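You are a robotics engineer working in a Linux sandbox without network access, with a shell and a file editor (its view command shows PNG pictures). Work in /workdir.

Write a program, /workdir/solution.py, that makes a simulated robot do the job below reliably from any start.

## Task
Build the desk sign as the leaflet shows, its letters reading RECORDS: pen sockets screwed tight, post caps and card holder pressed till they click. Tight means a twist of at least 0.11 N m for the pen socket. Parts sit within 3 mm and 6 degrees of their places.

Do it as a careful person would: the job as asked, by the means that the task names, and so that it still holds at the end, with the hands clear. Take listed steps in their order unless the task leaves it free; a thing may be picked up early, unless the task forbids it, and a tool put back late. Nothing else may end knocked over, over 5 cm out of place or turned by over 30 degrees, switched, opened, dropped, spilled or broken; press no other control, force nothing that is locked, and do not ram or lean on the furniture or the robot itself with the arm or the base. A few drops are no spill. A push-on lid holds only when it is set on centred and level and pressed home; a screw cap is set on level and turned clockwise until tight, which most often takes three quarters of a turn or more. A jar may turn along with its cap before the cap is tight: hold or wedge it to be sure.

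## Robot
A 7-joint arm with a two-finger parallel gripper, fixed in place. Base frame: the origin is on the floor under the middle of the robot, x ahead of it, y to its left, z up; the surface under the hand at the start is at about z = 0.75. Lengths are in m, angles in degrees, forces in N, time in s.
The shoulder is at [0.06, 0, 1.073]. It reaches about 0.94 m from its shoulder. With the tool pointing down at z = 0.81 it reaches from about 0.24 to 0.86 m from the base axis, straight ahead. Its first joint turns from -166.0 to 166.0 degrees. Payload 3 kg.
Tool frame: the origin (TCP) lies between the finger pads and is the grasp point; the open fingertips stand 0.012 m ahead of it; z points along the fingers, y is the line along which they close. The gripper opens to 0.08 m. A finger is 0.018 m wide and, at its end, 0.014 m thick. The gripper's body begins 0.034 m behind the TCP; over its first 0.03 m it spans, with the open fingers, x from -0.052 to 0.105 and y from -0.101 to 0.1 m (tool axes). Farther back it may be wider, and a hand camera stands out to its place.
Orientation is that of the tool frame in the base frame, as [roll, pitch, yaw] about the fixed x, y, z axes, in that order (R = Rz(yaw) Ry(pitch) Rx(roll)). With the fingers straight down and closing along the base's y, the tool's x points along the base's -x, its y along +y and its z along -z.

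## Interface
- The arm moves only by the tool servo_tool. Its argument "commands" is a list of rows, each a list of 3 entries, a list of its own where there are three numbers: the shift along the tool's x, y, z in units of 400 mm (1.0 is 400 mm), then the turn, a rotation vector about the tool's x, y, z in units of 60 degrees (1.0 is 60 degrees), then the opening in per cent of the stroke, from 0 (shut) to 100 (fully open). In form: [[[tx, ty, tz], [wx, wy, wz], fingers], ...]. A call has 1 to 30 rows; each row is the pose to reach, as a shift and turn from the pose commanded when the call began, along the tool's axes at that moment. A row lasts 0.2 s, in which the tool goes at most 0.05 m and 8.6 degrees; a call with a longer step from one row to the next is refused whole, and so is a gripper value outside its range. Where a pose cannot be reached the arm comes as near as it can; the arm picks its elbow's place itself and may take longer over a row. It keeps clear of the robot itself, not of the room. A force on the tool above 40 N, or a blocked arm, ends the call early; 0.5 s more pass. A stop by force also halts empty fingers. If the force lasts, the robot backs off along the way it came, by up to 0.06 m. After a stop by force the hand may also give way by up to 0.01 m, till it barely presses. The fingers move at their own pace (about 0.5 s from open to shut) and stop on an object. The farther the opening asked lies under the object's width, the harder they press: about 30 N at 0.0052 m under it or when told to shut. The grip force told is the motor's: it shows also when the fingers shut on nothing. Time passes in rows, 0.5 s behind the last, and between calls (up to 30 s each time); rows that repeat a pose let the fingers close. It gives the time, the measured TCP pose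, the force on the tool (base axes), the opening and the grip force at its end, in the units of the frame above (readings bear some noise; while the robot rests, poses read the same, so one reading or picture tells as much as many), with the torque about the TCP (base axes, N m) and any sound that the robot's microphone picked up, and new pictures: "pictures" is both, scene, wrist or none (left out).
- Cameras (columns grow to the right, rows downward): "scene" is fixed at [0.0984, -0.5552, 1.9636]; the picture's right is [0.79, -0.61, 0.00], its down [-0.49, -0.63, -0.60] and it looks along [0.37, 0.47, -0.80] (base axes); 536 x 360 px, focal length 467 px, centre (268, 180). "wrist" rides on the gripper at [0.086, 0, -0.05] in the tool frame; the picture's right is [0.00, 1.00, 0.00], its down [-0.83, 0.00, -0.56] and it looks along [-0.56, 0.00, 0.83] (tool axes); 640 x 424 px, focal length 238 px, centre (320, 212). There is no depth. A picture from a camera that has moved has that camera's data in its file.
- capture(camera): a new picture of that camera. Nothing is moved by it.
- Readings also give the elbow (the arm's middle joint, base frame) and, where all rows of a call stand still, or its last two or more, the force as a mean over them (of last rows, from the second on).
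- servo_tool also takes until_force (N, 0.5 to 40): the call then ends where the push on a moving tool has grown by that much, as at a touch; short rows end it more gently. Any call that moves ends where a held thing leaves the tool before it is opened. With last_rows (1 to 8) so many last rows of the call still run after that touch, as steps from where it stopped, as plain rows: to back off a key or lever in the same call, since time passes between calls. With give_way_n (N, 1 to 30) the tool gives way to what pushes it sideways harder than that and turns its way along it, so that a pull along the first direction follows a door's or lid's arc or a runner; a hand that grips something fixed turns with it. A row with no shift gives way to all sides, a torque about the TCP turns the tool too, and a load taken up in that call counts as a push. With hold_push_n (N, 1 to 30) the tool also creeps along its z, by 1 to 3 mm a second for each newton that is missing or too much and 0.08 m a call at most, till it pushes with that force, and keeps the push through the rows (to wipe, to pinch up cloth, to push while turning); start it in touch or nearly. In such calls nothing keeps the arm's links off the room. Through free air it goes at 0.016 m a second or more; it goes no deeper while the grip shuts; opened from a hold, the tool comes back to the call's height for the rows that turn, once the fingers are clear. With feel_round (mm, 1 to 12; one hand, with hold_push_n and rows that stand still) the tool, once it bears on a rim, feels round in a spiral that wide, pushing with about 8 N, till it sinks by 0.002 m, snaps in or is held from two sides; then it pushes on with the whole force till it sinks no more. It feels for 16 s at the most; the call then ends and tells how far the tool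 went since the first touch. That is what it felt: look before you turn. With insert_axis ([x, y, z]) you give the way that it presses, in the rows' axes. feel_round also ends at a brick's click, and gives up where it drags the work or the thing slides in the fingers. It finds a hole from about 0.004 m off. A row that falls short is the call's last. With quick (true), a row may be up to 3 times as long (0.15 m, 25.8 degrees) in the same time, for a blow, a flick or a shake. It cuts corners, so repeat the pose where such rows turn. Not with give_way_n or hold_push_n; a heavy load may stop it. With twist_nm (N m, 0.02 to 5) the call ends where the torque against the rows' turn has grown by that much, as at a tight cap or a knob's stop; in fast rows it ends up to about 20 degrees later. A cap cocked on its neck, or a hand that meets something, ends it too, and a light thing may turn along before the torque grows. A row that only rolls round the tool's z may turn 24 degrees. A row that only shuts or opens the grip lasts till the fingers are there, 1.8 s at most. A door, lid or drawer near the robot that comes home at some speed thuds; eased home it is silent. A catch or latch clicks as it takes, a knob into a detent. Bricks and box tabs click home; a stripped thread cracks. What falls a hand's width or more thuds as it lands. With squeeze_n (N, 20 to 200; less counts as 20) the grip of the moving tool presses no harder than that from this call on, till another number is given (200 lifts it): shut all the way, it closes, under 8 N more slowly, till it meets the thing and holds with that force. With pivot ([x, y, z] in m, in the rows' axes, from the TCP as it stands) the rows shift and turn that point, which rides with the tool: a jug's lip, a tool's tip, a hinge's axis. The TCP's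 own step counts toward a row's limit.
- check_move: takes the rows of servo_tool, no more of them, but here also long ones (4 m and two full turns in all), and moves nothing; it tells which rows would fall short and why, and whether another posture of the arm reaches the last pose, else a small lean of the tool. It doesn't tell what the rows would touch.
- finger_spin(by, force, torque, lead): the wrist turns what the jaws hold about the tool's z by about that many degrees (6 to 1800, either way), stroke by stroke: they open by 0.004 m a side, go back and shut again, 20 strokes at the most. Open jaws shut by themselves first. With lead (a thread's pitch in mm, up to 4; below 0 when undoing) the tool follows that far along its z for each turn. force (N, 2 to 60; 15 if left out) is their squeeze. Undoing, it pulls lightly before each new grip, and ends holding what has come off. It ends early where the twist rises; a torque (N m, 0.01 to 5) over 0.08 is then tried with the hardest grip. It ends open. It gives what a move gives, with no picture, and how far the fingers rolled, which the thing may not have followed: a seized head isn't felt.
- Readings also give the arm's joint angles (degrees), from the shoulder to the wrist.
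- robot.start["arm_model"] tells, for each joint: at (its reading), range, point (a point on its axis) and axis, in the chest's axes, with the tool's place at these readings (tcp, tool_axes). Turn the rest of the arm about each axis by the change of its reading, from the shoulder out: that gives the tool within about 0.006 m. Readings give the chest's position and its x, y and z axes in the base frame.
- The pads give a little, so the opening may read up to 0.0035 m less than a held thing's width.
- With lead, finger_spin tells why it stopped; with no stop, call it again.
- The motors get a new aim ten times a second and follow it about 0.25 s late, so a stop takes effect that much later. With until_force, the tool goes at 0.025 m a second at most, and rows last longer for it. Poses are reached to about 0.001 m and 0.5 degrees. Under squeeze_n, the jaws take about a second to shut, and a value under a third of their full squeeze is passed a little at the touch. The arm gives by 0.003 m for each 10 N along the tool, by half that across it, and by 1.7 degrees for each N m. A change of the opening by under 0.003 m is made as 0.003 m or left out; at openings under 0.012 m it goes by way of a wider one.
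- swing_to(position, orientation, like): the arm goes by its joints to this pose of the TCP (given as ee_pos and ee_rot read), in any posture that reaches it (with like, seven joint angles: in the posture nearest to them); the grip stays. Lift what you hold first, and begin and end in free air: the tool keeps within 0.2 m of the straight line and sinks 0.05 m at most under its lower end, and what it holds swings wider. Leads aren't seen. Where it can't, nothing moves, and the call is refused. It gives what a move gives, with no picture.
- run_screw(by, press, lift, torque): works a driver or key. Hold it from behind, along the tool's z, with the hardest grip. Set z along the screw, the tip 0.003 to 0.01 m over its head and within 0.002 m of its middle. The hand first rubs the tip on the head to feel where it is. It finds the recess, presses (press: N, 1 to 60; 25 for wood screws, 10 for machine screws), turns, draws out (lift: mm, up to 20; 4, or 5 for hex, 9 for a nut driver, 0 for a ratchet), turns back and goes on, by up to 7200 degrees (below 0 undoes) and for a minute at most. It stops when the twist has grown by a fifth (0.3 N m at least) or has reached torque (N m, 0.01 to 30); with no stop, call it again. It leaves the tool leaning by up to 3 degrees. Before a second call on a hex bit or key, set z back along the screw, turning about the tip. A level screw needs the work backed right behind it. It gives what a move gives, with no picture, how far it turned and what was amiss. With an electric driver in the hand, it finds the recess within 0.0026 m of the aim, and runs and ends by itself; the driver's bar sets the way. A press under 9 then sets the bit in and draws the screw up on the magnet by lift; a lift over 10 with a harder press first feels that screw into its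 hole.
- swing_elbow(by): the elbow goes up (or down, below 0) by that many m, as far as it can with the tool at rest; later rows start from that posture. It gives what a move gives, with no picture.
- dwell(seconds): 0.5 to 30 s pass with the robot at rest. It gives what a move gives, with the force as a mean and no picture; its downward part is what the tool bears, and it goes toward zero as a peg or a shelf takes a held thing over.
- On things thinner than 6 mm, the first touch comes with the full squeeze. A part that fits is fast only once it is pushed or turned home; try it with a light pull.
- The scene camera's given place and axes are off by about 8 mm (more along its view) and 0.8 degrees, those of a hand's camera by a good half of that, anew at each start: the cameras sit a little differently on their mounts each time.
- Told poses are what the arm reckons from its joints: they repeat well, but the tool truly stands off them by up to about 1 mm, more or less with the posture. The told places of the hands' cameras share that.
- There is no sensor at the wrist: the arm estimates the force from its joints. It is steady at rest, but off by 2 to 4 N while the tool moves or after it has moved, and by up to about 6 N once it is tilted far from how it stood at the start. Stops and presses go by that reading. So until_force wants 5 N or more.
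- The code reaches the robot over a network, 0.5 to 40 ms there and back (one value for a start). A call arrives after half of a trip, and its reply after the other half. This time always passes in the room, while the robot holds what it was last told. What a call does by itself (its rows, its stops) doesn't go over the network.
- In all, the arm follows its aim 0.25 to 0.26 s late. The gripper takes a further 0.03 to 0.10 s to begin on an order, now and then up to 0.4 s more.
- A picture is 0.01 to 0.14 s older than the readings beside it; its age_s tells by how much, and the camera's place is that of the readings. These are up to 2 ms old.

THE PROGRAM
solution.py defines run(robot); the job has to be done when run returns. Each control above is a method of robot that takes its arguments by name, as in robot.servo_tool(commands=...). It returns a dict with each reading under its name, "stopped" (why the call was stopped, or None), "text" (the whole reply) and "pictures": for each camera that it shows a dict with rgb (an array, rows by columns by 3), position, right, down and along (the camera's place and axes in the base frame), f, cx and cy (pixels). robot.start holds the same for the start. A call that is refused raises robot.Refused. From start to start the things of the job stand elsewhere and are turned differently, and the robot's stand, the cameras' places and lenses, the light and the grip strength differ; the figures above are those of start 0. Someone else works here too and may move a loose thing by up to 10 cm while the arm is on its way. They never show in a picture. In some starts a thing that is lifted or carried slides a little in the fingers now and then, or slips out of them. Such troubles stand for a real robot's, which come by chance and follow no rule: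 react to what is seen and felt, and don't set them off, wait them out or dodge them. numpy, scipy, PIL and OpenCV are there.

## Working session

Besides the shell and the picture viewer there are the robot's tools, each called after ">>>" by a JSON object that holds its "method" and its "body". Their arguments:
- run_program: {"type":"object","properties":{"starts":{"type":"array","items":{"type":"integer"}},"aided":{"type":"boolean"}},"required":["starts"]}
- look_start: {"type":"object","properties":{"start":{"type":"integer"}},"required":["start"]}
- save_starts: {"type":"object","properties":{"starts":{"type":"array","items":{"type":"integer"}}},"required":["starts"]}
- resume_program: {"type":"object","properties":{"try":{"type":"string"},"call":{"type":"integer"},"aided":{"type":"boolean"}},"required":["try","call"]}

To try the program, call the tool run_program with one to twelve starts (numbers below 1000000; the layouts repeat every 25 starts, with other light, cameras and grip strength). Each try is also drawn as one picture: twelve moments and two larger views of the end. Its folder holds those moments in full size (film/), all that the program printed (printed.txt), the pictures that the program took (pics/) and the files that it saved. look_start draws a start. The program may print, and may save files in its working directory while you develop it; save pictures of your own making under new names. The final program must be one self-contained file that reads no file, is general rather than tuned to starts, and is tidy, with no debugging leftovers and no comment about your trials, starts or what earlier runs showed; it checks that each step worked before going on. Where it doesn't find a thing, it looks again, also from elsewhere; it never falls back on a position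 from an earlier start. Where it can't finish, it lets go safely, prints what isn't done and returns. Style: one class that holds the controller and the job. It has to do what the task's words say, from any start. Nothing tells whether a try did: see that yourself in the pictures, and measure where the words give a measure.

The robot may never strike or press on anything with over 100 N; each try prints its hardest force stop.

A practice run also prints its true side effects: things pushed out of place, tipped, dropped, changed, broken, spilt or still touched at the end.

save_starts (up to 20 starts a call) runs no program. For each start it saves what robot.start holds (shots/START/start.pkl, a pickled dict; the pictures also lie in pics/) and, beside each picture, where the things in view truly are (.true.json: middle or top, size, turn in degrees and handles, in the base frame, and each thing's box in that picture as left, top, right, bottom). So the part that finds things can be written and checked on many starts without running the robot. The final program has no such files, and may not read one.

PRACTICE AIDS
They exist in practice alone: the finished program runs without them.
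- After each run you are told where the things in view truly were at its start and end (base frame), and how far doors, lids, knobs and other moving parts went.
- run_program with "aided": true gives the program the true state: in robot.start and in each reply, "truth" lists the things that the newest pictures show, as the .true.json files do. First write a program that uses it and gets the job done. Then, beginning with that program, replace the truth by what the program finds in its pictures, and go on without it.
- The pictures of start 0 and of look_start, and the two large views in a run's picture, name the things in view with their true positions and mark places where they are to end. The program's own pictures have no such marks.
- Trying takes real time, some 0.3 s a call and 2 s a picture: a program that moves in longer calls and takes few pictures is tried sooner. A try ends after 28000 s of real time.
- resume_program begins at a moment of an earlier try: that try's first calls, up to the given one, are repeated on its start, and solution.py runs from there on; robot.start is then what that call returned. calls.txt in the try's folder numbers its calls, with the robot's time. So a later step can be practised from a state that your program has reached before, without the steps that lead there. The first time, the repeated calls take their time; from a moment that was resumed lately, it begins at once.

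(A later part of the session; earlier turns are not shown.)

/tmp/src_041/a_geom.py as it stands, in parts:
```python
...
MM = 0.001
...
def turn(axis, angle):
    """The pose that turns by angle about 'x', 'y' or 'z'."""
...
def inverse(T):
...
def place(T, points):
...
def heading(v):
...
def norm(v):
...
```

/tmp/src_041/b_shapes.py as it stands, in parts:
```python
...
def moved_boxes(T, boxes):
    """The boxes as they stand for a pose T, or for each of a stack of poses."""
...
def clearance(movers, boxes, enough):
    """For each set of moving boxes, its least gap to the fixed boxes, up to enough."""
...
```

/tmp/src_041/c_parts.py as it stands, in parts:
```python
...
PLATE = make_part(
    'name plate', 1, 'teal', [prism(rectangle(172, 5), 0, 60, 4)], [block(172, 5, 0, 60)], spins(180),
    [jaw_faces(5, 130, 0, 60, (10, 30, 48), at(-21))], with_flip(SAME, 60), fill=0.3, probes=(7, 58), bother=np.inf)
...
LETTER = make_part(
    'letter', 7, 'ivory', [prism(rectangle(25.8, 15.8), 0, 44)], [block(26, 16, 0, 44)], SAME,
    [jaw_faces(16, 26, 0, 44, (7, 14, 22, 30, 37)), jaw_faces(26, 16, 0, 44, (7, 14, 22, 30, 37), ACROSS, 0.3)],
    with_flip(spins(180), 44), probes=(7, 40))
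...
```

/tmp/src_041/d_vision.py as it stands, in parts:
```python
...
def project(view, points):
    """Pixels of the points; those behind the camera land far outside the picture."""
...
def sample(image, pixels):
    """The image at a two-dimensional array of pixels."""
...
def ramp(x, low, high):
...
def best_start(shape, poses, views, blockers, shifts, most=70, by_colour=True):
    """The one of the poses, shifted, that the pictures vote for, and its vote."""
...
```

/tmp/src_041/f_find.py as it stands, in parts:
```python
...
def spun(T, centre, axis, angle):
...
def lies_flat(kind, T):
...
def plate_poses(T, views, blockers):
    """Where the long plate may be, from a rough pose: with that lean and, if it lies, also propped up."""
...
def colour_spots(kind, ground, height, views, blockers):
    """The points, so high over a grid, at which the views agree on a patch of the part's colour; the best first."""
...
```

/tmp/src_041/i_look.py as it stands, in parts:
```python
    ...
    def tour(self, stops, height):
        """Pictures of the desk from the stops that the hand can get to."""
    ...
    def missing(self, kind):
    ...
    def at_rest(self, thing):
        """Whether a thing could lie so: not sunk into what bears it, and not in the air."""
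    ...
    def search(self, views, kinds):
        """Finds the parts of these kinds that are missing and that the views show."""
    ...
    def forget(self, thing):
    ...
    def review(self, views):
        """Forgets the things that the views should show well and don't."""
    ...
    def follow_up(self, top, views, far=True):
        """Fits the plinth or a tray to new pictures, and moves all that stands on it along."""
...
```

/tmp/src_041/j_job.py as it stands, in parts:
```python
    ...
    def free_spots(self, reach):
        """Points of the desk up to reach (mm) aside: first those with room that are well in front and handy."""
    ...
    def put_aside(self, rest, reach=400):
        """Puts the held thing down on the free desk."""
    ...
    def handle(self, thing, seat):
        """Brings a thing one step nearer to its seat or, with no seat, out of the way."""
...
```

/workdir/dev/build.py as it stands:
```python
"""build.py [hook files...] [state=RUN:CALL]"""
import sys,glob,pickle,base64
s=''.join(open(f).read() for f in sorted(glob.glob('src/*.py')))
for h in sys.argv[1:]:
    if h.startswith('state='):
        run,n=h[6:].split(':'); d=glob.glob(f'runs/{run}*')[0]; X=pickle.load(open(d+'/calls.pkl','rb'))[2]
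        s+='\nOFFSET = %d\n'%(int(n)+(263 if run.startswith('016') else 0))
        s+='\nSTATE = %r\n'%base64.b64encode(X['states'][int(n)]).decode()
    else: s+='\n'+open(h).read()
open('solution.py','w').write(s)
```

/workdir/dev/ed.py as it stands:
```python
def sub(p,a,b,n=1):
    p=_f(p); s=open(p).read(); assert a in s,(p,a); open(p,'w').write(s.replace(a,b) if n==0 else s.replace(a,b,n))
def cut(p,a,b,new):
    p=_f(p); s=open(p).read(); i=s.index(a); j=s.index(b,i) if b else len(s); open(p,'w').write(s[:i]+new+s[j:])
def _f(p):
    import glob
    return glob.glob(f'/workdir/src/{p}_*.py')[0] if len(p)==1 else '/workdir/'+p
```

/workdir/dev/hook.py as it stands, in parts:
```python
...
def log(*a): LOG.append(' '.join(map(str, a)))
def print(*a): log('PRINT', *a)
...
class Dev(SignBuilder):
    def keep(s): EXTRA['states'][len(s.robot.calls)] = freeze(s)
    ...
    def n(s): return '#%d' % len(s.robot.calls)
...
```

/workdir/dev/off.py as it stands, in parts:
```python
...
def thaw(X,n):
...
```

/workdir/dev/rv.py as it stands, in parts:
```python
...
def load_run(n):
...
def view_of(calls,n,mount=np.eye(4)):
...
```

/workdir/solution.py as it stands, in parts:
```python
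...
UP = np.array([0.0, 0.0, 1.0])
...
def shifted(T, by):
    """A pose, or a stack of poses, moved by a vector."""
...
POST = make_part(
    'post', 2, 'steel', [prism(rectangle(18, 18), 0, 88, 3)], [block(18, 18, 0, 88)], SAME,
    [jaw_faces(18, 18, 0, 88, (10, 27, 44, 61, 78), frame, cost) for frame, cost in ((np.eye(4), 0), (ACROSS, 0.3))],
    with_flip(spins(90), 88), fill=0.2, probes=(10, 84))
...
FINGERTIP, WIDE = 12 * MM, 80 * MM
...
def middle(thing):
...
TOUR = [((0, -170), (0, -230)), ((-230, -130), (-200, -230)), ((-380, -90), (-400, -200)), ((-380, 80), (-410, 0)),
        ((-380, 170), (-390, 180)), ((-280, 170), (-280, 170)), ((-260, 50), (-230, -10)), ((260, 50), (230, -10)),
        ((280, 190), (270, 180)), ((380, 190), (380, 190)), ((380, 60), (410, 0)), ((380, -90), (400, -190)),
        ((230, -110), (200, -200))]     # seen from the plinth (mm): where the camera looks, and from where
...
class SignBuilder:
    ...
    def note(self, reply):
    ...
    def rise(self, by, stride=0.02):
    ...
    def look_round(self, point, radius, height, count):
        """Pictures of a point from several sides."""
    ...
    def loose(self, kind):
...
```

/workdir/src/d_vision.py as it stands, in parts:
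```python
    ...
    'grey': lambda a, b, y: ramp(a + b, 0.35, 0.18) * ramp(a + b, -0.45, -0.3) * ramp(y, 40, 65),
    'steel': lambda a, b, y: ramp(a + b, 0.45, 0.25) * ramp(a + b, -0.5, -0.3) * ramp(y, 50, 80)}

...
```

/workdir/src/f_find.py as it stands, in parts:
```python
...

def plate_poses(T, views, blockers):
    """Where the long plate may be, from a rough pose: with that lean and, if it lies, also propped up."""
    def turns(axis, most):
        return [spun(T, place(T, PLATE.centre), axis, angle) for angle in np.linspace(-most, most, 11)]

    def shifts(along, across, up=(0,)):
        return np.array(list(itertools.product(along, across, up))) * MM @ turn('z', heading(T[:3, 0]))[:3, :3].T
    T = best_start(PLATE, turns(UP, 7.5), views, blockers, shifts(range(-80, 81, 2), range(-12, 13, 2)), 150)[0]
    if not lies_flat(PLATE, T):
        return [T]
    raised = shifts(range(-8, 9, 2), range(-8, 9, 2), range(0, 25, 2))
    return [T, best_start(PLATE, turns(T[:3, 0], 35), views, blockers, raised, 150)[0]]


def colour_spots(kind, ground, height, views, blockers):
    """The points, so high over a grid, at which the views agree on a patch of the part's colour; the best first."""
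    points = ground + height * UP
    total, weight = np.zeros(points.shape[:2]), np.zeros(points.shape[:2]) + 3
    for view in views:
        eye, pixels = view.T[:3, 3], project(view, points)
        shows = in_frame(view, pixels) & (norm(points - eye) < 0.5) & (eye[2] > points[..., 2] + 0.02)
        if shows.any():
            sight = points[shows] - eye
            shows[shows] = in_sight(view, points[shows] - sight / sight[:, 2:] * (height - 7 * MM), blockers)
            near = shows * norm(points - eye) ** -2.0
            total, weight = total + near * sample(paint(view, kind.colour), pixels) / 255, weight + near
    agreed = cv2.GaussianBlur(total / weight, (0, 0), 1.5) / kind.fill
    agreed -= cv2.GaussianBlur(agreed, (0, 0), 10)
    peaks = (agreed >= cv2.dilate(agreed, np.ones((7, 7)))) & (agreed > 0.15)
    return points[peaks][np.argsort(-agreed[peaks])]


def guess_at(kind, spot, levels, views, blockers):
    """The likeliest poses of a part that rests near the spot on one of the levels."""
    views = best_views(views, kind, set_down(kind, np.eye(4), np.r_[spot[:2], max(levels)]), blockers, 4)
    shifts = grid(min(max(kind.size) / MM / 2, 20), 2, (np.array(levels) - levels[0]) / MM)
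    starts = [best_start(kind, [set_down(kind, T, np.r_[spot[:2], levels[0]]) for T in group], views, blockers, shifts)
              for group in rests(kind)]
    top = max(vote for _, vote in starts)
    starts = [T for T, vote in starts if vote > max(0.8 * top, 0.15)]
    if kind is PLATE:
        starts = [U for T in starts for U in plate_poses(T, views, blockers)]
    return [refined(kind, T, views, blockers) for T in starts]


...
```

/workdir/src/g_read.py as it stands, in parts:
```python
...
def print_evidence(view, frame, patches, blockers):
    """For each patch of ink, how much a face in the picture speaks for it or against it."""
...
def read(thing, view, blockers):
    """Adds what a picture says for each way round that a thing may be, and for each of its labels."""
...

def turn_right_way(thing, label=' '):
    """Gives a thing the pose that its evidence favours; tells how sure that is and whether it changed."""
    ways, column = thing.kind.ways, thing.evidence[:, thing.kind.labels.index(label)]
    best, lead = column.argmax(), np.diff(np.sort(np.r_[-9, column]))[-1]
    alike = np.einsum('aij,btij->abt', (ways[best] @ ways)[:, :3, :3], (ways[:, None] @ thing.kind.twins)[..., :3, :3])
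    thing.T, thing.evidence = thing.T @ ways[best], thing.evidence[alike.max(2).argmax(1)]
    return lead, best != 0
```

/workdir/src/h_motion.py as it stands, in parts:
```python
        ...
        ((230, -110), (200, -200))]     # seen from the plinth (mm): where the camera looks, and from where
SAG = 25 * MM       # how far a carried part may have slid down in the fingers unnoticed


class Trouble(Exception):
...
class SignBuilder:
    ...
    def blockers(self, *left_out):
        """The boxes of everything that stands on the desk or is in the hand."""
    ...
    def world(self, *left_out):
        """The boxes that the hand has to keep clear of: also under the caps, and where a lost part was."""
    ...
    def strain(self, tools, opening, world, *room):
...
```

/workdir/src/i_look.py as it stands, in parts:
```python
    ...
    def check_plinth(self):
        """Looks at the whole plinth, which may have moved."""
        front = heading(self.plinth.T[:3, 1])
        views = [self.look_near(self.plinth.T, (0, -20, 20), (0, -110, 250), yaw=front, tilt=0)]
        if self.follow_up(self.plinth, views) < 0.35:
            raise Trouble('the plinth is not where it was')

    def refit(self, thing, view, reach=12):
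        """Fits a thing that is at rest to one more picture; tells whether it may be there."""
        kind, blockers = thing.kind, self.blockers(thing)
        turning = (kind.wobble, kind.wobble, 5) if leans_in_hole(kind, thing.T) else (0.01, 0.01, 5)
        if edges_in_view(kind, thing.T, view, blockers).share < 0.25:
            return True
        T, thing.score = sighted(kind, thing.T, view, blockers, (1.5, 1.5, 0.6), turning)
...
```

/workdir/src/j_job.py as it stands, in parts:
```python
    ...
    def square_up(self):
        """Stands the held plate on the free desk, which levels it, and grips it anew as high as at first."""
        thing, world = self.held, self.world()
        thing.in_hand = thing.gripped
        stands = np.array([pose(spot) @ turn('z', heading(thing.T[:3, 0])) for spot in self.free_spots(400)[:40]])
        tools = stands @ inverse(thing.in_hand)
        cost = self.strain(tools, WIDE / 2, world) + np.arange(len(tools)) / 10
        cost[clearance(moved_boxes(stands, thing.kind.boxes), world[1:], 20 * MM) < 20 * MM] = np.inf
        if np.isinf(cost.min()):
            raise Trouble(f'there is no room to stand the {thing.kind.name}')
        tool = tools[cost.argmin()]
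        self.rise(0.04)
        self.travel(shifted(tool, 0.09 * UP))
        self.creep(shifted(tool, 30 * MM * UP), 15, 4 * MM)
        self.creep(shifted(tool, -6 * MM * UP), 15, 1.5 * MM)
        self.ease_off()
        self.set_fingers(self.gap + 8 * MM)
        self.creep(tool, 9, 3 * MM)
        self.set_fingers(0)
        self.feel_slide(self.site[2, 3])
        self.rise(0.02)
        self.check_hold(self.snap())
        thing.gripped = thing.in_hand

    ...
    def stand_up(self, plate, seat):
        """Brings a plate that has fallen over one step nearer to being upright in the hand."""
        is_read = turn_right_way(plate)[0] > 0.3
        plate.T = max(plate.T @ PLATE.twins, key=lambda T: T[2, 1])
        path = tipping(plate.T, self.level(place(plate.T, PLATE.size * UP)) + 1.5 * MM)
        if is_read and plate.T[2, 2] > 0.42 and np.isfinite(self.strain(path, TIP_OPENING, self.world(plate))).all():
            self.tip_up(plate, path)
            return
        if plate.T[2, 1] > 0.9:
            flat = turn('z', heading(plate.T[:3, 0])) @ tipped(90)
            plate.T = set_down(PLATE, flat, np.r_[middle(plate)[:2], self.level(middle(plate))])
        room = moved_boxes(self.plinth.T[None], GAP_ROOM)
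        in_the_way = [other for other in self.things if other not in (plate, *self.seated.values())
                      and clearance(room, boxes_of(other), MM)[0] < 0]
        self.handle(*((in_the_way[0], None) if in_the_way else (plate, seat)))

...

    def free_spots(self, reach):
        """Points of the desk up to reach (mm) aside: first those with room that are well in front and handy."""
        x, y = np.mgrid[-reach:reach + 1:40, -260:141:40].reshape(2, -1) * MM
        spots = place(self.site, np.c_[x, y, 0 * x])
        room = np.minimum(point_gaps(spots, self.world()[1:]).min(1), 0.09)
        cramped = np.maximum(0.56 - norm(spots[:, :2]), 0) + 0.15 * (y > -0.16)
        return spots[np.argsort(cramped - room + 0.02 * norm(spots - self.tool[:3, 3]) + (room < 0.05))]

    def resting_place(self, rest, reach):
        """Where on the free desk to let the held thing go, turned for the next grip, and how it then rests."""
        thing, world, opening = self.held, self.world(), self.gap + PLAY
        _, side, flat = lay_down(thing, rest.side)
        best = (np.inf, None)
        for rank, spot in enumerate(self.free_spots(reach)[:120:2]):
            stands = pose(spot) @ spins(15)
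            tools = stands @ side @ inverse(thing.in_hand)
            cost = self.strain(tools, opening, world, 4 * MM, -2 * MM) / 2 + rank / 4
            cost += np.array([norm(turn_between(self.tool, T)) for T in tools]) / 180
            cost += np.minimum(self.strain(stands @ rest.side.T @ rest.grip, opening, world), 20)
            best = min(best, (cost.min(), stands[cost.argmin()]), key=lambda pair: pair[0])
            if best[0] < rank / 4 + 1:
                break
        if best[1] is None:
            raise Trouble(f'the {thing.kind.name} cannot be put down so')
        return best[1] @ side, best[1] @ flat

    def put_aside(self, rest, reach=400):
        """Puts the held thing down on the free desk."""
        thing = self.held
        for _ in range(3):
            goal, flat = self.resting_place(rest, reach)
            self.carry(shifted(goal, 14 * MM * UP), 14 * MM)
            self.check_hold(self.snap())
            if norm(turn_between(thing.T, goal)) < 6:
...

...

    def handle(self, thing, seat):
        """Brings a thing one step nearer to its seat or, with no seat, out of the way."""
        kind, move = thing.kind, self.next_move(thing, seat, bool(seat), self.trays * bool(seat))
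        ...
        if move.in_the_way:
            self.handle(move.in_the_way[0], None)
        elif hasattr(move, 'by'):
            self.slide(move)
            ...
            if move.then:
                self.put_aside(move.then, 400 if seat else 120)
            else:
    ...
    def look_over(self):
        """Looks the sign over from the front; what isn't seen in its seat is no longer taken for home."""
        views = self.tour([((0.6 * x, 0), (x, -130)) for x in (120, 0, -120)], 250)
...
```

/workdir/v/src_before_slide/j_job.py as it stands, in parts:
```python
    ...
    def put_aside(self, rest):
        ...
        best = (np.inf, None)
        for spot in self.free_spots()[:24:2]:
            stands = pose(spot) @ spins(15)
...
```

View /workdir/runs/040_start143/film.png

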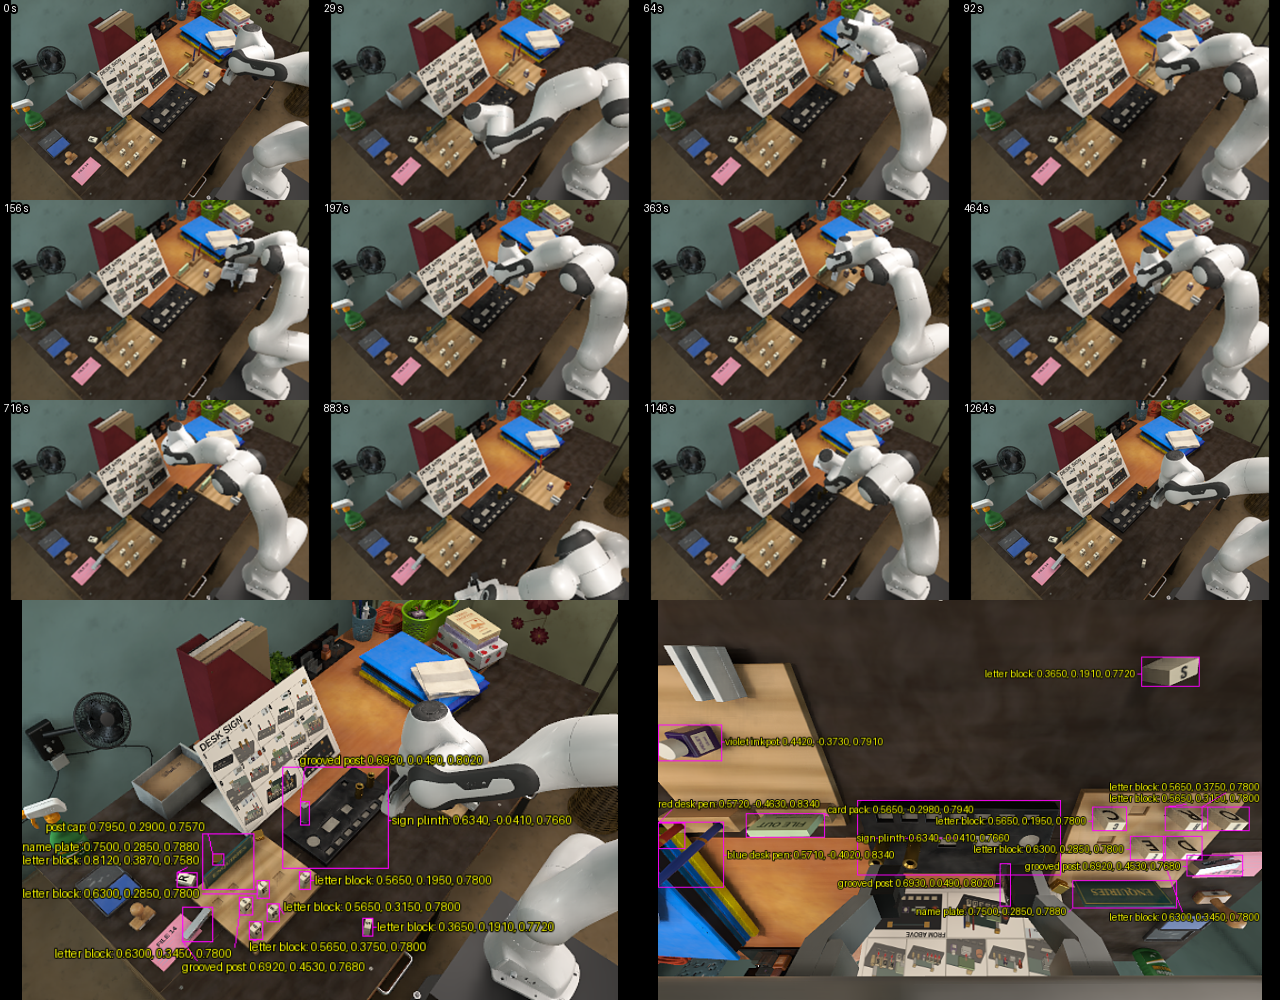

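```bash
cd /workdir && cat > /tmp/e2.py <<'EOF'
exec(open('dev/ed.py').read())
sub('j','''    def free_spots(self, reach):
        """Points of the desk up to reach (mm) aside: first those with room that are well in front and handy."""
        x, y = np.mgrid[-reach:reach + 1:40, -260:141:40].reshape(2, -1) * MM
''','''    def free_spots(self, reach=0.4):
        """Points of the desk: first those with room that are well in front, handy and no more than reach aside."""
        x, y = np.mgrid[-400:401:40, -260:141:40].reshape(2, -1) * MM
''')
sub('j',"+ 0.15 * (y > -0.16)\n","+ 0.15 * (y > -0.16) + 0.25 * (np.abs(x) > reach)\n")
sub('j','self.free_spots(400)','self.free_spots()',0)
sub('j','''            cost += np.minimum(self.strain(stands @ rest.side.T @ rest.grip, opening, world), 20)
''','''            cost += np.minimum(self.strain(stands @ rest.side.T @ rest.grip, opening, world), 20)
            cost[clearance(moved_boxes(stands @ flat, thing.kind.boxes), world[1:], 15 * MM) < 15 * MM] = np.inf
''')
sub('j','def put_aside(self, rest, reach=400):','def put_aside(self, rest, reach=0.4):')
sub('j','''    def handle(self, thing, seat):
        """Brings a thing one step nearer to its seat or, with no seat, out of the way."""''','''    def handle(self, thing, seat, reach=0.4):
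        """Brings a thing one step nearer to its seat or, with no seat, onto the free desk."""''')
sub('j','''            self.handle(move.in_the_way[0], None)
''','''            self.handle(move.in_the_way[0], None, BETWEEN_TRAYS)
''')
sub('j','self.put_aside(move.then, 400 if seat else 120)','self.put_aside(move.then, reach)')
sub('j','self.handle(*((in_the_way[0], None) if in_the_way else (plate, seat)))','self.handle(*((in_the_way[0], None, BETWEEN_TRAYS) if in_the_way else (plate, seat)))')
sub('h','''SAG = 25 * MM       # how far a carried part may have slid down in the fingers unnoticed
''','''SAG = 25 * MM               # how far a carried part may have slid down in the fingers unnoticed
BETWEEN_TRAYS = 130 * MM    # how far aside a part may be put without blocking a tray
''')
sub('j','''        self.follow_up(self.plinth, views)
        self.review(views)

    def open_seats''','''        self.follow_up(self.plinth, views)
        self.review(views)
        views += self.tour([((x, -68), (x, -190)) for x in (-80, 0, 80)], 160)
        for seat, thing in self.seated.items():
            if seat.kind is LETTER and not reads_as(seat.label, thing.T, views, self.blockers(thing)):
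                print(f'the letter {seat.label} does not read right')
                self.forget(thing)

    def open_seats''')
sub('j','''        """Looks the sign over from the front; what isn't seen in its seat is no longer taken for home."""''','''        """Looks the sign over from the front; what isn't seen to be right in its seat is no longer taken for home."""''')
sub('src/g_read.py','''def turn_right_way(''','''def reads_as(label, T, views, blockers):
    """Whether the pictures leave it open that a letter block at this pose has that letter on its front."""
    frame, patches = LETTER.prints[0]
    evidence = sum((print_evidence(view, T @ frame, patches, blockers) for view in views), np.zeros(len(patches)))
    return evidence[LETTER.labels.index(label)] >= max(evidence.max() - 0.5, 0)


def turn_right_way(''')
EOF
python /tmp/e2.py && grep -n "free_spots\|put_aside" src/*.py && awk 'length>120' src/*.py; cat dev/x20.py dev/x21.py dev/x22.py | head -70
```

```text
src/j_job.py:238:        stands = np.array([pose(spot) @ turn('z', heading(thing.T[:3, 0])) for spot in self.free_spots()[:40]])
src/j_job.py:356:    def free_spots(self, reach=0.4):
src/j_job.py:369:        for rank, spot in enumerate(self.free_spots(reach)[:120:2]):
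src/j_job.py:383:    def put_aside(self, rest, reach=0.4):
src/j_job.py:582:                self.put_aside(move.then, reach)
src/j_job.py:661:        self.put_aside(min(stops, key=lambda rest: lay_down(thing, rest.side)[0]))
src/j_job.py:711:            self.travel(shifted(self.tool, self.free_spots()[0] + 0.15 * UP - self.tool[:3, 3]))
def set_fingers(s, opening, **k):
    if s.opening == TIP_OPENING: s.snap(); log('  SNAP', s.n())
    SignBuilder.set_fingers(s, opening, **k)
Dev.set_fingers = set_fingers
def EXPERIMENT(B):
    for _ in range(8):
        seat = B.open_seats()[0]
        if seat.kind is not PLATE: break
        B.attempt(B.work_on, seat)
def presses(points, tilts):
    tools = np.array([hand((0, 0, 0), yaw, tilt) @ pose((np.sign(tilt) * 9 * MM, 0, -FINGERTIP)) for yaw in range(0, 360, 15) for tilt in tilts])
    tools = np.tile(tools, (len(points), 1, 1, 1)); tools[..., :3, 3] += points[:, None]
    return tools.reshape(-1, 4, 4)
def slide(B, tool, by, force, opening, n):
    B.opening = opening
    B.travel(shifted(tool, 0.012 * UP), 1 * MM)
    B.snap()
    B.creep(shifted(tool, -5 * MM * UP), 5, 1 * MM)
    log('touch', delta(tool, B.tool))
    ax = (-B.tool[2, :3]).tolist()
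    B.send([B.tool] * 6, hold_push_n=force, insert_axis=ax); log('pressed', delta(tool, B.tool))
    for k in range(n):
        B.send(waypoints(B.tool, shifted(B.tool, by / n), stride=3 * MM), hold_push_n=force, insert_axis=ax); log('moved', delta(tool, B.tool, axes=B.site[:3, :3]), B.reply['torque'])
    B.rise(0.04)
    return B.snap()

def drag_test(B, s, by, force, tilts):
    top = middle(s) + (corners(boxes_of(s))[:, 2].max() - middle(s)[2]) * UP
    tools = presses(top[None], tilts)
    cost = (tilt_of(tools) / 30) ** 2 + sum(B.strain(tools + pose(k * by) - np.eye(4), 0.0, B.world(s), 6 * MM, 2 * MM) for k in (0, 0.5, 1))
    tool = tools[cost.argmin()]; log('TOOL', s.kind.name, brief(tool, B.site), cost.min(), brief(s.T, B.site), by @ B.site[:3, :3])
    if np.isfinite(cost.min()):
        v = slide(B, tool, by, force, 0.0, 2)
        s.T = shifted(s.T, by); B.refit(s, v, 30)
        B.refit(s, B.look_at(middle(s), middle(s) + 0.2 * UP), 30)
def EXPERIMENT(B):
    s = min(B.loose(SOCKET), key=lambda t: middle(t)[0])
    axis = lambda: s.T[:3, 2] * np.sign(-s.T[:3, 2] @ B.site[:3, 0])
    B.refit(s, B.look_at(middle(s), middle(s) + 0.2 * UP), 20)
    drag_test(B, s, 0.035 * axis(), 7, range(-45, 46, 5))
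    drag_test(B, s, -0.03 * axis(), 7, (-25, 25))
    drag_test(B, s, 0.025 * np.cross(UP, axis()), 7, (0,))
    drag_test(B, s, 0.03 * unit(np.cross(UP, axis()) + axis()), 7, (-25, 25))
    drag_test(B, s, -0.04 * axis(), 7, (-40, 40))
LAID = []
def seat_held(s, seat):
    plate = s.held
    if plate.kind is not PLATE or LAID: return SignBuilder.seat_held(s, seat)
    rng = np.random.default_rng(int(abs(s.site[0, 3]) * 1e5))
    world, spots = s.world(), s.free_spots(400)[:60]
    lean = rng.choice([-22, 22])
    stands = np.array([pose(spots[rng.integers(60)]) @ turn('z', rng.uniform(-180, 180)) for _ in range(400)])
    tools = stands @ at(z=3) @ turn('x', lean) @ inverse(plate.in_hand)
    cost = s.strain(tools, WIDE, world) + np.arange(len(tools)) / 50
    cost[clearance(moved_boxes(stands, block(200, 130, 0, 60)), world[1:], 5 * MM) < 5 * MM] = np.inf
    tool = tools[cost.argmin()]
    log('  LAY', s.n(), lean, brief(stands[cost.argmin()], s.site), cost.min())
    s.travel(shifted(tool, .03 * UP)); s.creep(tool, 9, 3 * MM)
    LAID.append(1); s.held = None
    s.set_fingers(WIDE); s.rise(.08)
    s.forget(plate)
    raise Trouble('LAID FLAT')
Dev.seat_held = seat_held
def EXPERIMENT(B):
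    B.find_plinth(); B.survey()
    for seat in SEATS[2:5]:
        for _ in range(15):
            if seat not in B.seated: B.attempt(B.work_on, seat)
    B.attempt(B.look_over); B.attempt(B.leave)
    print('seated', [s.kind.name for s in B.seated])
```

```bash
cd /workdir && cat > dev/x24.py <<'EOF'
def EXPERIMENT(B):
    B.note(B.robot.start); B.opening = WIDE
    post = B.loose(POST)[0]; B.held = None
    post.T = shifted(post.T, 0.09 * UP)
    B.forget(post)
    B.rise(0.02)
    views = B.look_round(middle(post), 80, 220, 3); log('ROUND', B.n())
    views = B.look_round(np.array([0.692, 0.453, 0.768]), 80, 220, 3); log('ROUND', B.n())
    views = B.tour(TOUR[:7], 230); log('TOUR', B.n()); B.keep()
    views = B.look_round(np.array([0.692, 0.453, 0.768]), 70, 160, 3); log('ROUND', B.n())
EOF
python dev/build.py dev/hook.py dev/x24.py state=041_start143:229 && python -c "
import ast;ast.parse(open('solution.py').read())"
```

```text
(no output)
```

>>> {"method": "resume_program", "body": {"try": "040_start143", "call": 231}}

```text
start 143: the program ran to its end; ended at 683 s after 44 calls; force stops 0; side effects: none; picture: runs/042_start143/film.png
truly, at the start (base frame, m): sign plinth middle [0.635, -0.04, 0.766], turned -90.0 degrees; letter block middle [0.565, 0.315, 0.78], turned -90.0 degrees; letter block middle [0.63, 0.285, 0.78], turned -90.0 degrees; letter block middle [0.565, 0.195, 0.78], turned -90.0 degrees; letter block middle [0.565, 0.375, 0.78], turned -90.0 degrees; letter block middle [0.812, 0.387, 0.758], turned -66.0 degrees; letter block middle [0.63, 0.345, 0.78], turned -90.0 degrees; letter block middle [0.365, 0.191, 0.772], turned 116.0 degrees; grooved post middle [0.698, 0.38, 0.802], turned -90.0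 degrees; grooved post middle [0.698, 0.325, 0.802], turned -90.0 degrees; name plate middle [0.75, 0.285, 0.788], turned -90.0 degrees; red desk pen middle [0.734, -0.463, 0.834], turned -90.0 degrees; blue desk pen middle [0.735, -0.403, 0.834], turned -90.0 degrees; clip pot middle [0.535, -0.451, 0.781], turned 78.0 degrees; card pack middle [0.735, -0.3, 0.794], turned -90.0 degrees; violet inkpot middle [0.611, -0.373, 0.791], turned 175.0 degrees
truly, at the end (base frame, m): sign plinth middle [0.634, -0.041, 0.766], turned -90.0 degrees; letter block middle [0.565, 0.315, 0.78], turned -90.0 degrees; letter block middle [0.63, 0.285, 0.78], turned -90.0 degrees; letter block middle [0.565, 0.375, 0.78], turned -90.0 degrees; letter block middle [0.812, 0.387, 0.758], turned -66.0 degrees; letter block middle [0.63, 0.345, 0.78], turned -90.0 degrees; letter block middle [0.365, 0.191, 0.772], turned 116.0 degrees; grooved post middle [0.692, 0.453, 0.768], turned -176.0 degrees; grooved post middle [0.698, 0.359, 0.773], turned -76.0 degrees; name plate middle [0.75, 0.285, 0.788], turned -90.0 degrees; red desk pen middle [0.572, -0.463, 0.834], turned -89.0 degrees; blue desk pen middle [0.571, -0.402, 0.834], turned -89.0 degrees; clip pot middle [0.367, -0.453, 0.781], turned 79.0 degrees; card pack middle [0.565, -0.298, 0.794], turned -89.0 degrees; violet inkpot middle [0.442, -0.373, 0.791], turned 176.0 degrees; post cap middle [0.795, 0.29, 0.757], turned 136.0 degrees
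calls 273 cpu 2
```

```bash
cd /workdir && cat runs/042_start143/log.txt; ls runs/042_start143/pics | grep png | tail -22 | tr '\n' ' '; sed -i 's/(263 if run.startswith(.016.) else 0)/0/' dev/build.py; python dev/rv.py 042_start143 full=1 dots=0 233 241 244 268 270 272
```

```text
  FORGET #229 post (-365.8 63.7 98.0 | 0.0 0.0 -0.9)
ROUND #239
ROUND #246
TOUR #265
ROUND #273
calls 273 cpu 2
273_wrist.png 276_wrist.png 279_wrist.png 282_wrist.png 285_wrist.png 287_wrist.png 291_wrist.png 294_wrist.png 296_wrist.png 298_wrist.png 301_wrist.png 303_wrist.png 306_wrist.png 310_wrist.png 312_wrist.png 315_wrist.png 
```

View /workdir/v/a.png

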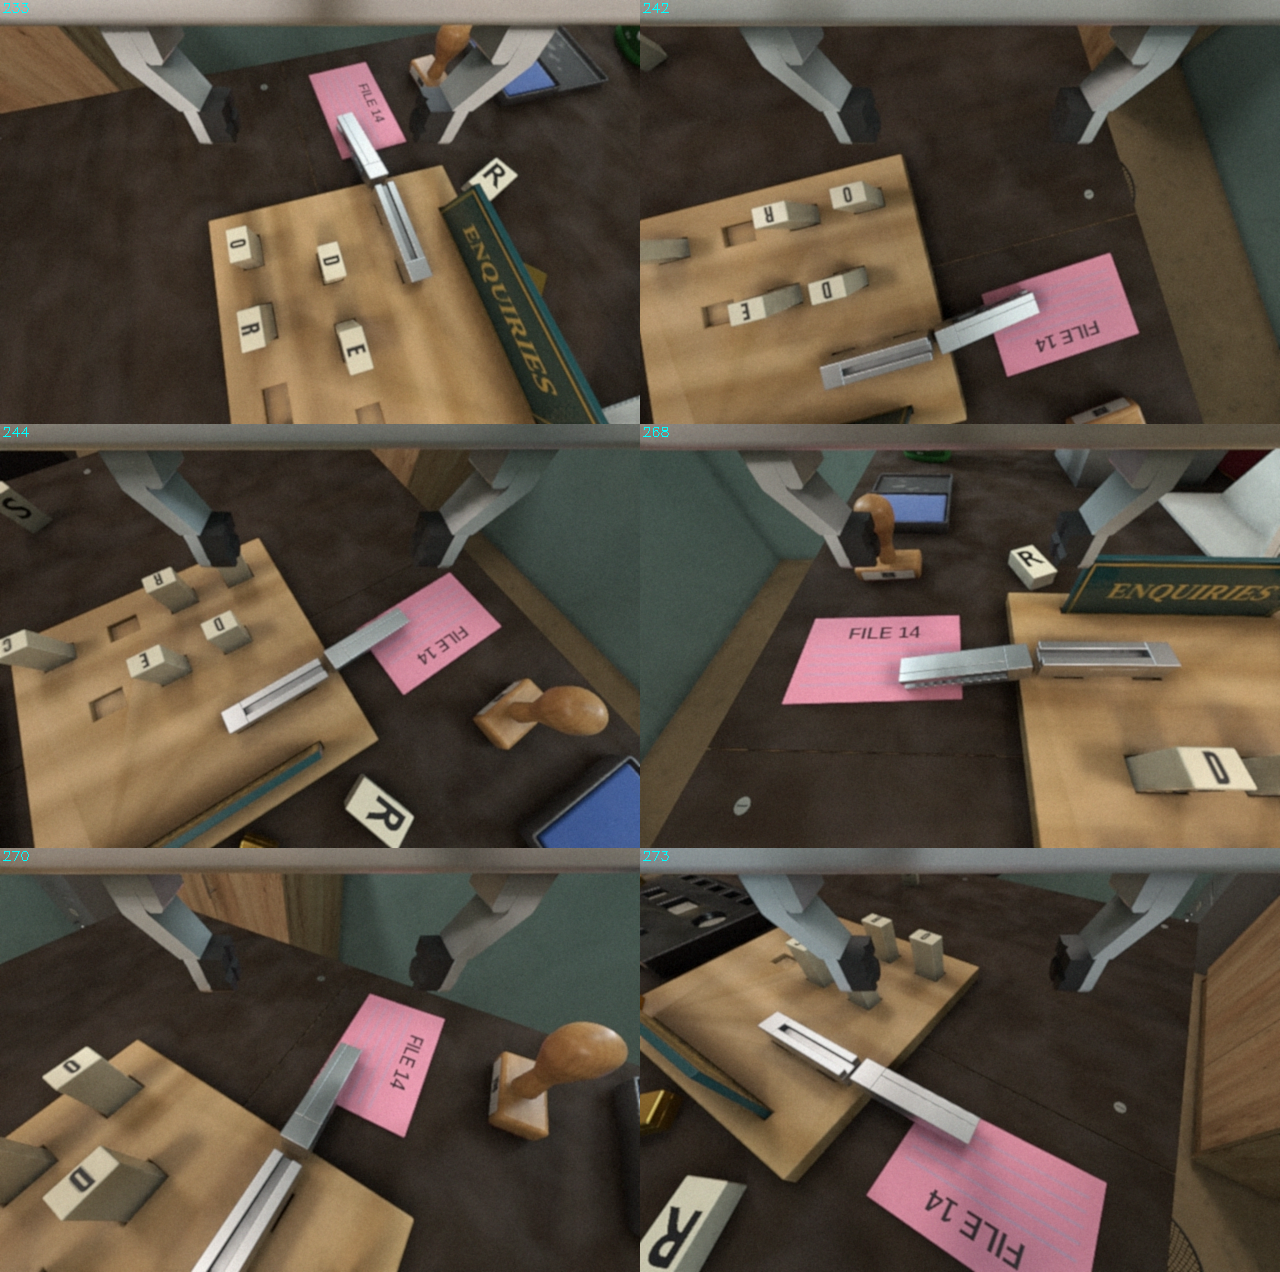

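```bash
cd /workdir && cat > /tmp/p1.py <<'EOF'
exec(open('dev/off.py').read())
start,calls,X=load_run('042_start143')
caps=[i+1 for i,c in enumerate(calls) if c[0]=='capture']
def fresh(drop_both=True):
    B=thaw(X,265)
    if drop_both:
        for t in B.loose(POST): B.things.remove(t)
    return B
B=fresh()
def V(a,b):
    vs=[view_of(calls,n,B.mount) for n in caps if a<n<=b]
    for v in vs: v.gains=B.gains
    return vs
sets={'round1':V(229,239),'round2':V(239,246),'tour':V(246,265),'close':V(265,273)}
truth=[np.array([0.692,0.453,0.768]),np.array([0.698,0.359,0.773])]
def show(g): return '%.2f %s slope %.0f err %.0f rest %d'%(g.score,np.round(place(inverse(B.site),middle(g))/MM),np.degrees(np.arcsin(abs(g.T[2,2]))),min(norm(middle(g)-t) for t in truth)/MM,B.at_rest(g))
if __name__=='__main__':
  print('truth',[np.round(place(inverse(B.site),t)/MM) for t in truth])
  for name,views in sets.items():
    B=fresh(); t0=time.time()
    ad=B.adopt
    def adopt(gs,least,vs):
        gs=list(gs); print('   adopt',least,' ; '.join(show(g) for g in sorted(gs,key=lambda g:-g.score)[:6])); ad(gs,least,vs)
    B.adopt=adopt
    print(name); B.search(views,[POST]); print('  =>',[show(t) for t in B.loose(POST)],'%.1f s'%(time.time()-t0))
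EOF
OMP_NUM_THREADS=1 python /tmp/p1.py
```

```text
truth [array([-493.,   58.,   18.]), array([-399.,   64.,   23.])]
round1
   adopt 0.3 0.15 [-365.   64.   52.] slope 89 err 44 rest 1 ; 0.08 [-420.   63.   52.] slope 90 err 36 rest 1
   adopt 0.45 0.74 [-399.   63.   22.] slope 0 err 1 rest 1 ; 0.58 [-394.   63.   22.] slope 0 err 5 rest 1 ; 0.33 [-494.   56.   12.] slope 2 err 6 rest 1
  => ['0.74 [-399.   63.   22.] slope 0 err 1 rest 1'] 0.9 s
round2
   adopt 0.3 0.17 [-364.   63.   52.] slope 90 err 45 rest 1 ; 0.09 [-420.   64.   52.] slope 90 err 36 rest 1
   adopt 0.45 0.50 [-389.   63.   22.] slope 0 err 10 rest 1 ; 0.41 [-239.  -67.   58.] slope 90 err 209 rest 1 ; 0.40 [-457.   60.   23.] slope 0 err 36 rest 1 ; 0.36 [-493.   56.   13.] slope 0 err 6 rest 1 ; 0.33 [-240.  -67.   58.] slope 84 err 208 rest 1 ; 0.27 [-245.  -65.   23.] slope 3 err 200 rest 1
  => ['0.50 [-389.   63.   22.] slope 0 err 10 rest 1'] 2.1 s
tour
   adopt 0.3 0.10 [-364.   63.   49.] slope 89 err 44 rest 1 ; 0.07 [-419.   61.   52.] slope 86 err 36 rest 1
   adopt 0.45 0.56 [-493.   59.   15.] slope 7 err 4 rest 1 ; 0.51 [-392.   64.   23.] slope 0 err 7 rest 1 ; 0.30 [-153.  -28.   36.] slope 5 err 263 rest 1 ; 0.27 [-514.   58.    9.] slope 0 err 23 rest 1 ; 0.24 [201. -90.  43.] slope 89 err 620 rest 1 ; 0.21 [ 264. -252.   23.] slope 0 err 734 rest 1
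  => ['0.56 [-493.   59.   15.] slope 7 err 4 rest 1'] 1.8 s
close
   adopt 0.3 0.18 [-365.   63.   52.] slope 90 err 45 rest 1 ; 0.11 [-419.   64.   51.] slope 90 err 34 rest 1
   adopt 0.45 0.69 [-399.   64.   23.] slope 0 err 1 rest 1 ; 0.44 [-379.   64.   23.] slope 0 err 19 rest 1 ; 0.23 [-542.  105.    8.] slope 4 err 68 rest 1 ; 0.18 [-396.  122.   58.] slope 90 err 68 rest 1 ; 0.08 [-361.  122.   23.] slope 0 err 70 rest 1
  => ['0.69 [-399.   64.   23.] slope 0 err 1 rest 1'] 0.7 s
```

```bash
cd /workdir && cat > /tmp/e3.py <<'EOF'
exec(open('dev/ed.py').read())
cut('f','def plate_poses(','def colour_spots(','''def long_poses(kind, T, views, blockers):
    """Where a long part may be, from a rough pose: with that lean and, if it lies, also propped up."""
    length, reach = T[:3, kind.size.argmax()], int(kind.size.max() / MM / 2)
    if abs(length[2]) > 0.5:
        return [T]

    def best(axis, most, along, across, up):
        turns = [spun(T, place(T, kind.centre), axis, angle) for angle in np.linspace(-most, most, 11)]
        shifts = np.array(list(itertools.product(range(-along, along + 1, 2), range(-across, across + 1, 2), up))) * MM
        return best_start(kind, turns, views, blockers, place(turn('z', heading(length)), shifts), 150)[0]
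    T = best(UP, 7.5, reach, 12, [0])
    if kind is not PLATE:
        return [T, best(np.cross(UP, length), 25, reach, 6, range(-12, 19, 2))]
    return [T, best(T[:3, 0], 35, 8, 8, range(0, 25, 2))] if lies_flat(kind, T) else [T]


''')
sub('f','''    if kind is PLATE:
        starts = [U for T in starts for U in plate_poses(T, views, blockers)]
''','''    if kind.size.max() > 80 * MM:
        starts = [U for T in starts for U in long_poses(kind, T, views, blockers)]
''')
EOF
python /tmp/e3.py; OMP_NUM_THREADS=1 python /tmp/p1.py
```

```text
truth [array([-493.,   58.,   18.]), array([-399.,   64.,   23.])]
round1
   adopt 0.3 0.15 [-365.   64.   52.] slope 89 err 44 rest 1 ; 0.08 [-420.   63.   52.] slope 90 err 36 rest 1
   adopt 0.45 0.75 [-399.   63.   22.] slope 0 err 1 rest 1 ; 0.75 [-399.   63.   22.] slope 0 err 1 rest 1 ; 0.74 [-399.   63.   22.] slope 0 err 1 rest 1 ; 0.74 [-399.   63.   22.] slope 0 err 1 rest 1 ; 0.42 [-447.   61.   26.] slope 6 err 46 rest 1 ; 0.29 [-495.   56.    9.] slope 0 err 10 rest 1
  => ['0.75 [-399.   63.   22.] slope 0 err 1 rest 1'] 3.8 s
round2
   adopt 0.3 0.17 [-364.   63.   52.] slope 90 err 45 rest 1 ; 0.09 [-420.   64.   52.] slope 90 err 36 rest 1
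   adopt 0.45 0.75 [-399.   63.   22.] slope 0 err 1 rest 1 ; 0.75 [-399.   63.   22.] slope 0 err 1 rest 1 ; 0.44 [-493.   58.   19.] slope 10 err 1 rest 1 ; 0.35 [-493.   56.   12.] slope 0 err 6 rest 1 ; 0.33 [-240.  -67.   58.] slope 84 err 208 rest 1 ; 0.21 [-209.  -87.   23.] slope 0 err 242 rest 1
  => ['0.75 [-399.   63.   22.] slope 0 err 1 rest 1'] 3.3 s
tour
   adopt 0.3 0.10 [-364.   63.   49.] slope 89 err 44 rest 1 ; 0.07 [-419.   61.   52.] slope 86 err 36 rest 1
   adopt 0.45 0.70 [-398.   64.   23.] slope 0 err 0 rest 1 ; 0.70 [-398.   64.   23.] slope 0 err 0 rest 1 ; 0.30 [-153.  -28.   36.] slope 5 err 263 rest 1 ; 0.00 [ 272. -168.   23.] slope 0 err 710 rest 1 ; 0.00 [ 271. -168.   21.] slope 5 err 708 rest 1
  => ['0.70 [-398.   64.   23.] slope 0 err 0 rest 1'] 3.9 s
close
   adopt 0.3 0.18 [-365.   63.   52.] slope 90 err 45 rest 1 ; 0.11 [-419.   64.   51.] slope 90 err 34 rest 1
   adopt 0.45 0.69 [-399.   64.   23.] slope 0 err 1 rest 1 ; 0.69 [-399.   64.   23.] slope 0 err 1 rest 1 ; 0.68 [-399.   64.   23.] slope 0 err 1 rest 1 ; 0.68 [-399.   64.   23.] slope 0 err 1 rest 1 ; 0.22 [-542.  104.    9.] slope 2 err 68 rest 1 ; 0.18 [-396.  122.   58.] slope 90 err 68 rest 1
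  => ['0.69 [-399.   64.   23.] slope 0 err 1 rest 1'] 3.6 s
```

```bash
cd /workdir && cat > /tmp/e4.py <<'EOF'
exec(open('dev/ed.py').read())
sub('d',"""    'steel': lambda a, b, y: ramp(a + b, 0.45, 0.25) * ramp(a + b, -0.5, -0.3) * ramp(y, 50, 80)}""",
"""    'steel': lambda a, b, y: ramp(a + b, 0.45, 0.25) * ramp(a + b, -0.5, -0.3) * ramp(a - b, 0.4, 0.25) * ramp(y, 50, 80)}""")
EOF
python /tmp/e4.py; cat > /tmp/p2.py <<'EOF'
__name__='p'; exec(open('/tmp/p1.py').read())
v=sets['close'][0]; rgb=cv2.GaussianBlur(v.rgb.astype(np.float32),(0,0),.8)*v.gains
px=project(v,place(B.site,np.array([[-560,20,0],[-493,58,27],[-399,64,32]])*MM)); c=sample(rgb.astype(np.float32),px[None])[0]; print(c.round(),(-np.diff(np.log(c+8),axis=1)).round(2))
for name,views in sets.items():
    B=fresh(); t0=time.time()
    B.things=[t for t in B.things if t.kind is not POST]; B.seated={s:t for s,t in B.seated.items() if t.kind is not POST}; B.tried=Counter()
    ad=B.adopt
    def adopt(gs,least,vs):
        gs=list(gs); print('   adopt',least,' ; '.join(show(g) for g in sorted(gs,key=lambda g:-g.score)[:7])); ad(gs,least,vs)
    B.adopt=adopt
    print(name); B.search(views,[POST]); print('  =>',[show(t) for t in B.loose(POST)],'%.1f s'%(time.time()-t0))
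    if B.missing(POST): B.search(views,[POST]); print('  =>',[show(t) for t in B.loose(POST)],'%.1f s'%(time.time()-t0))
EOF
OMP_NUM_THREADS=1 python /tmp/p2.py
```

```text
[[ 55.  46.  36.]
 [176. 191. 186.]
 [112. 111. 108.]] [[ 0.15  0.2 ]
 [-0.08  0.03]
 [ 0.01  0.03]]
round1
   adopt 0.3 0.15 [-365.   64.   52.] slope 89 err 44 rest 1 ; 0.08 [-420.   63.   52.] slope 90 err 36 rest 1
   adopt 0.45 0.75 [-399.   63.   22.] slope 0 err 1 rest 1 ; 0.75 [-399.   63.   22.] slope 0 err 1 rest 1 ; 0.74 [-399.   63.   22.] slope 0 err 1 rest 1 ; 0.74 [-399.   63.   22.] slope 0 err 1 rest 1 ; 0.60 [-492.   57.   18.] slope 8 err 1 rest 1 ; 0.42 [-495.   55.    9.] slope 0 err 10 rest 1 ; 0.00 [-256. -263.    9.] slope 0 err 357 rest 1
  => ['0.75 [-399.   63.   22.] slope 0 err 1 rest 1', '0.60 [-492.   57.   18.] slope 8 err 1 rest 1'] 3.6 s
round2
   adopt 0.3 0.17 [-364.   63.   52.] slope 90 err 45 rest 1 ; 0.09 [-420.   64.   52.] slope 90 err 36 rest 1
   adopt 0.45 0.75 [-399.   63.   22.] slope 0 err 1 rest 1 ; 0.75 [-399.   63.   22.] slope 0 err 1 rest 1 ; 0.59 [-493.   58.   19.] slope 10 err 1 rest 1 ; 0.49 [-493.   56.   12.] slope 0 err 6 rest 1 ; 0.33 [-240.  -67.   58.] slope 84 err 208 rest 1 ; 0.21 [-209.  -87.   23.] slope 0 err 242 rest 1
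  => ['0.75 [-399.   63.   22.] slope 0 err 1 rest 1', '0.59 [-493.   58.   19.] slope 10 err 1 rest 1'] 3.0 s
tour
   adopt 0.3 0.10 [-364.   63.   49.] slope 89 err 44 rest 1 ; 0.07 [-419.   61.   52.] slope 86 err 36 rest 1
   adopt 0.45 0.82 [-496.   61.    7.] slope 0 err 12 rest 1 ; 0.77 [-495.   60.    9.] slope 0 err 10 rest 1 ; 0.75 [-496.   60.    9.] slope 0 err 10 rest 1 ; 0.75 [-496.   60.    9.] slope 0 err 10 rest 1 ; 0.70 [-398.   64.   23.] slope 0 err 0 rest 1 ; 0.70 [-398.   64.   23.] slope 0 err 0 rest 1 ; 0.00 [ 272. -168.   23.] slope 0 err 710 rest 1
  => ['0.82 [-496.   61.    7.] slope 0 err 12 rest 1', '0.70 [-398.   64.   23.] slope 0 err 0 rest 1'] 3.6 s
close
   adopt 0.3 0.18 [-365.   63.   52.] slope 90 err 45 rest 1 ; 0.11 [-419.   64.   51.] slope 90 err 34 rest 1
   adopt 0.45 0.71 [-493.   58.   18.] slope 8 err 0 rest 1 ; 0.69 [-399.   64.   23.] slope 0 err 1 rest 1 ; 0.69 [-399.   64.   23.] slope 0 err 1 rest 1 ; 0.68 [-399.   64.   23.] slope 0 err 1 rest 1 ; 0.68 [-399.   64.   23.] slope 0 err 1 rest 1 ; 0.45 [-493.   55.   11.] slope 0 err 7 rest 1 ; 0.18 [-396.  122.   58.] slope 90 err 68 rest 1
  => ['0.71 [-493.   58.   18.] slope 8 err 0 rest 1', '0.69 [-399.   64.   23.] slope 0 err 1 rest 1'] 3.9 s
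```

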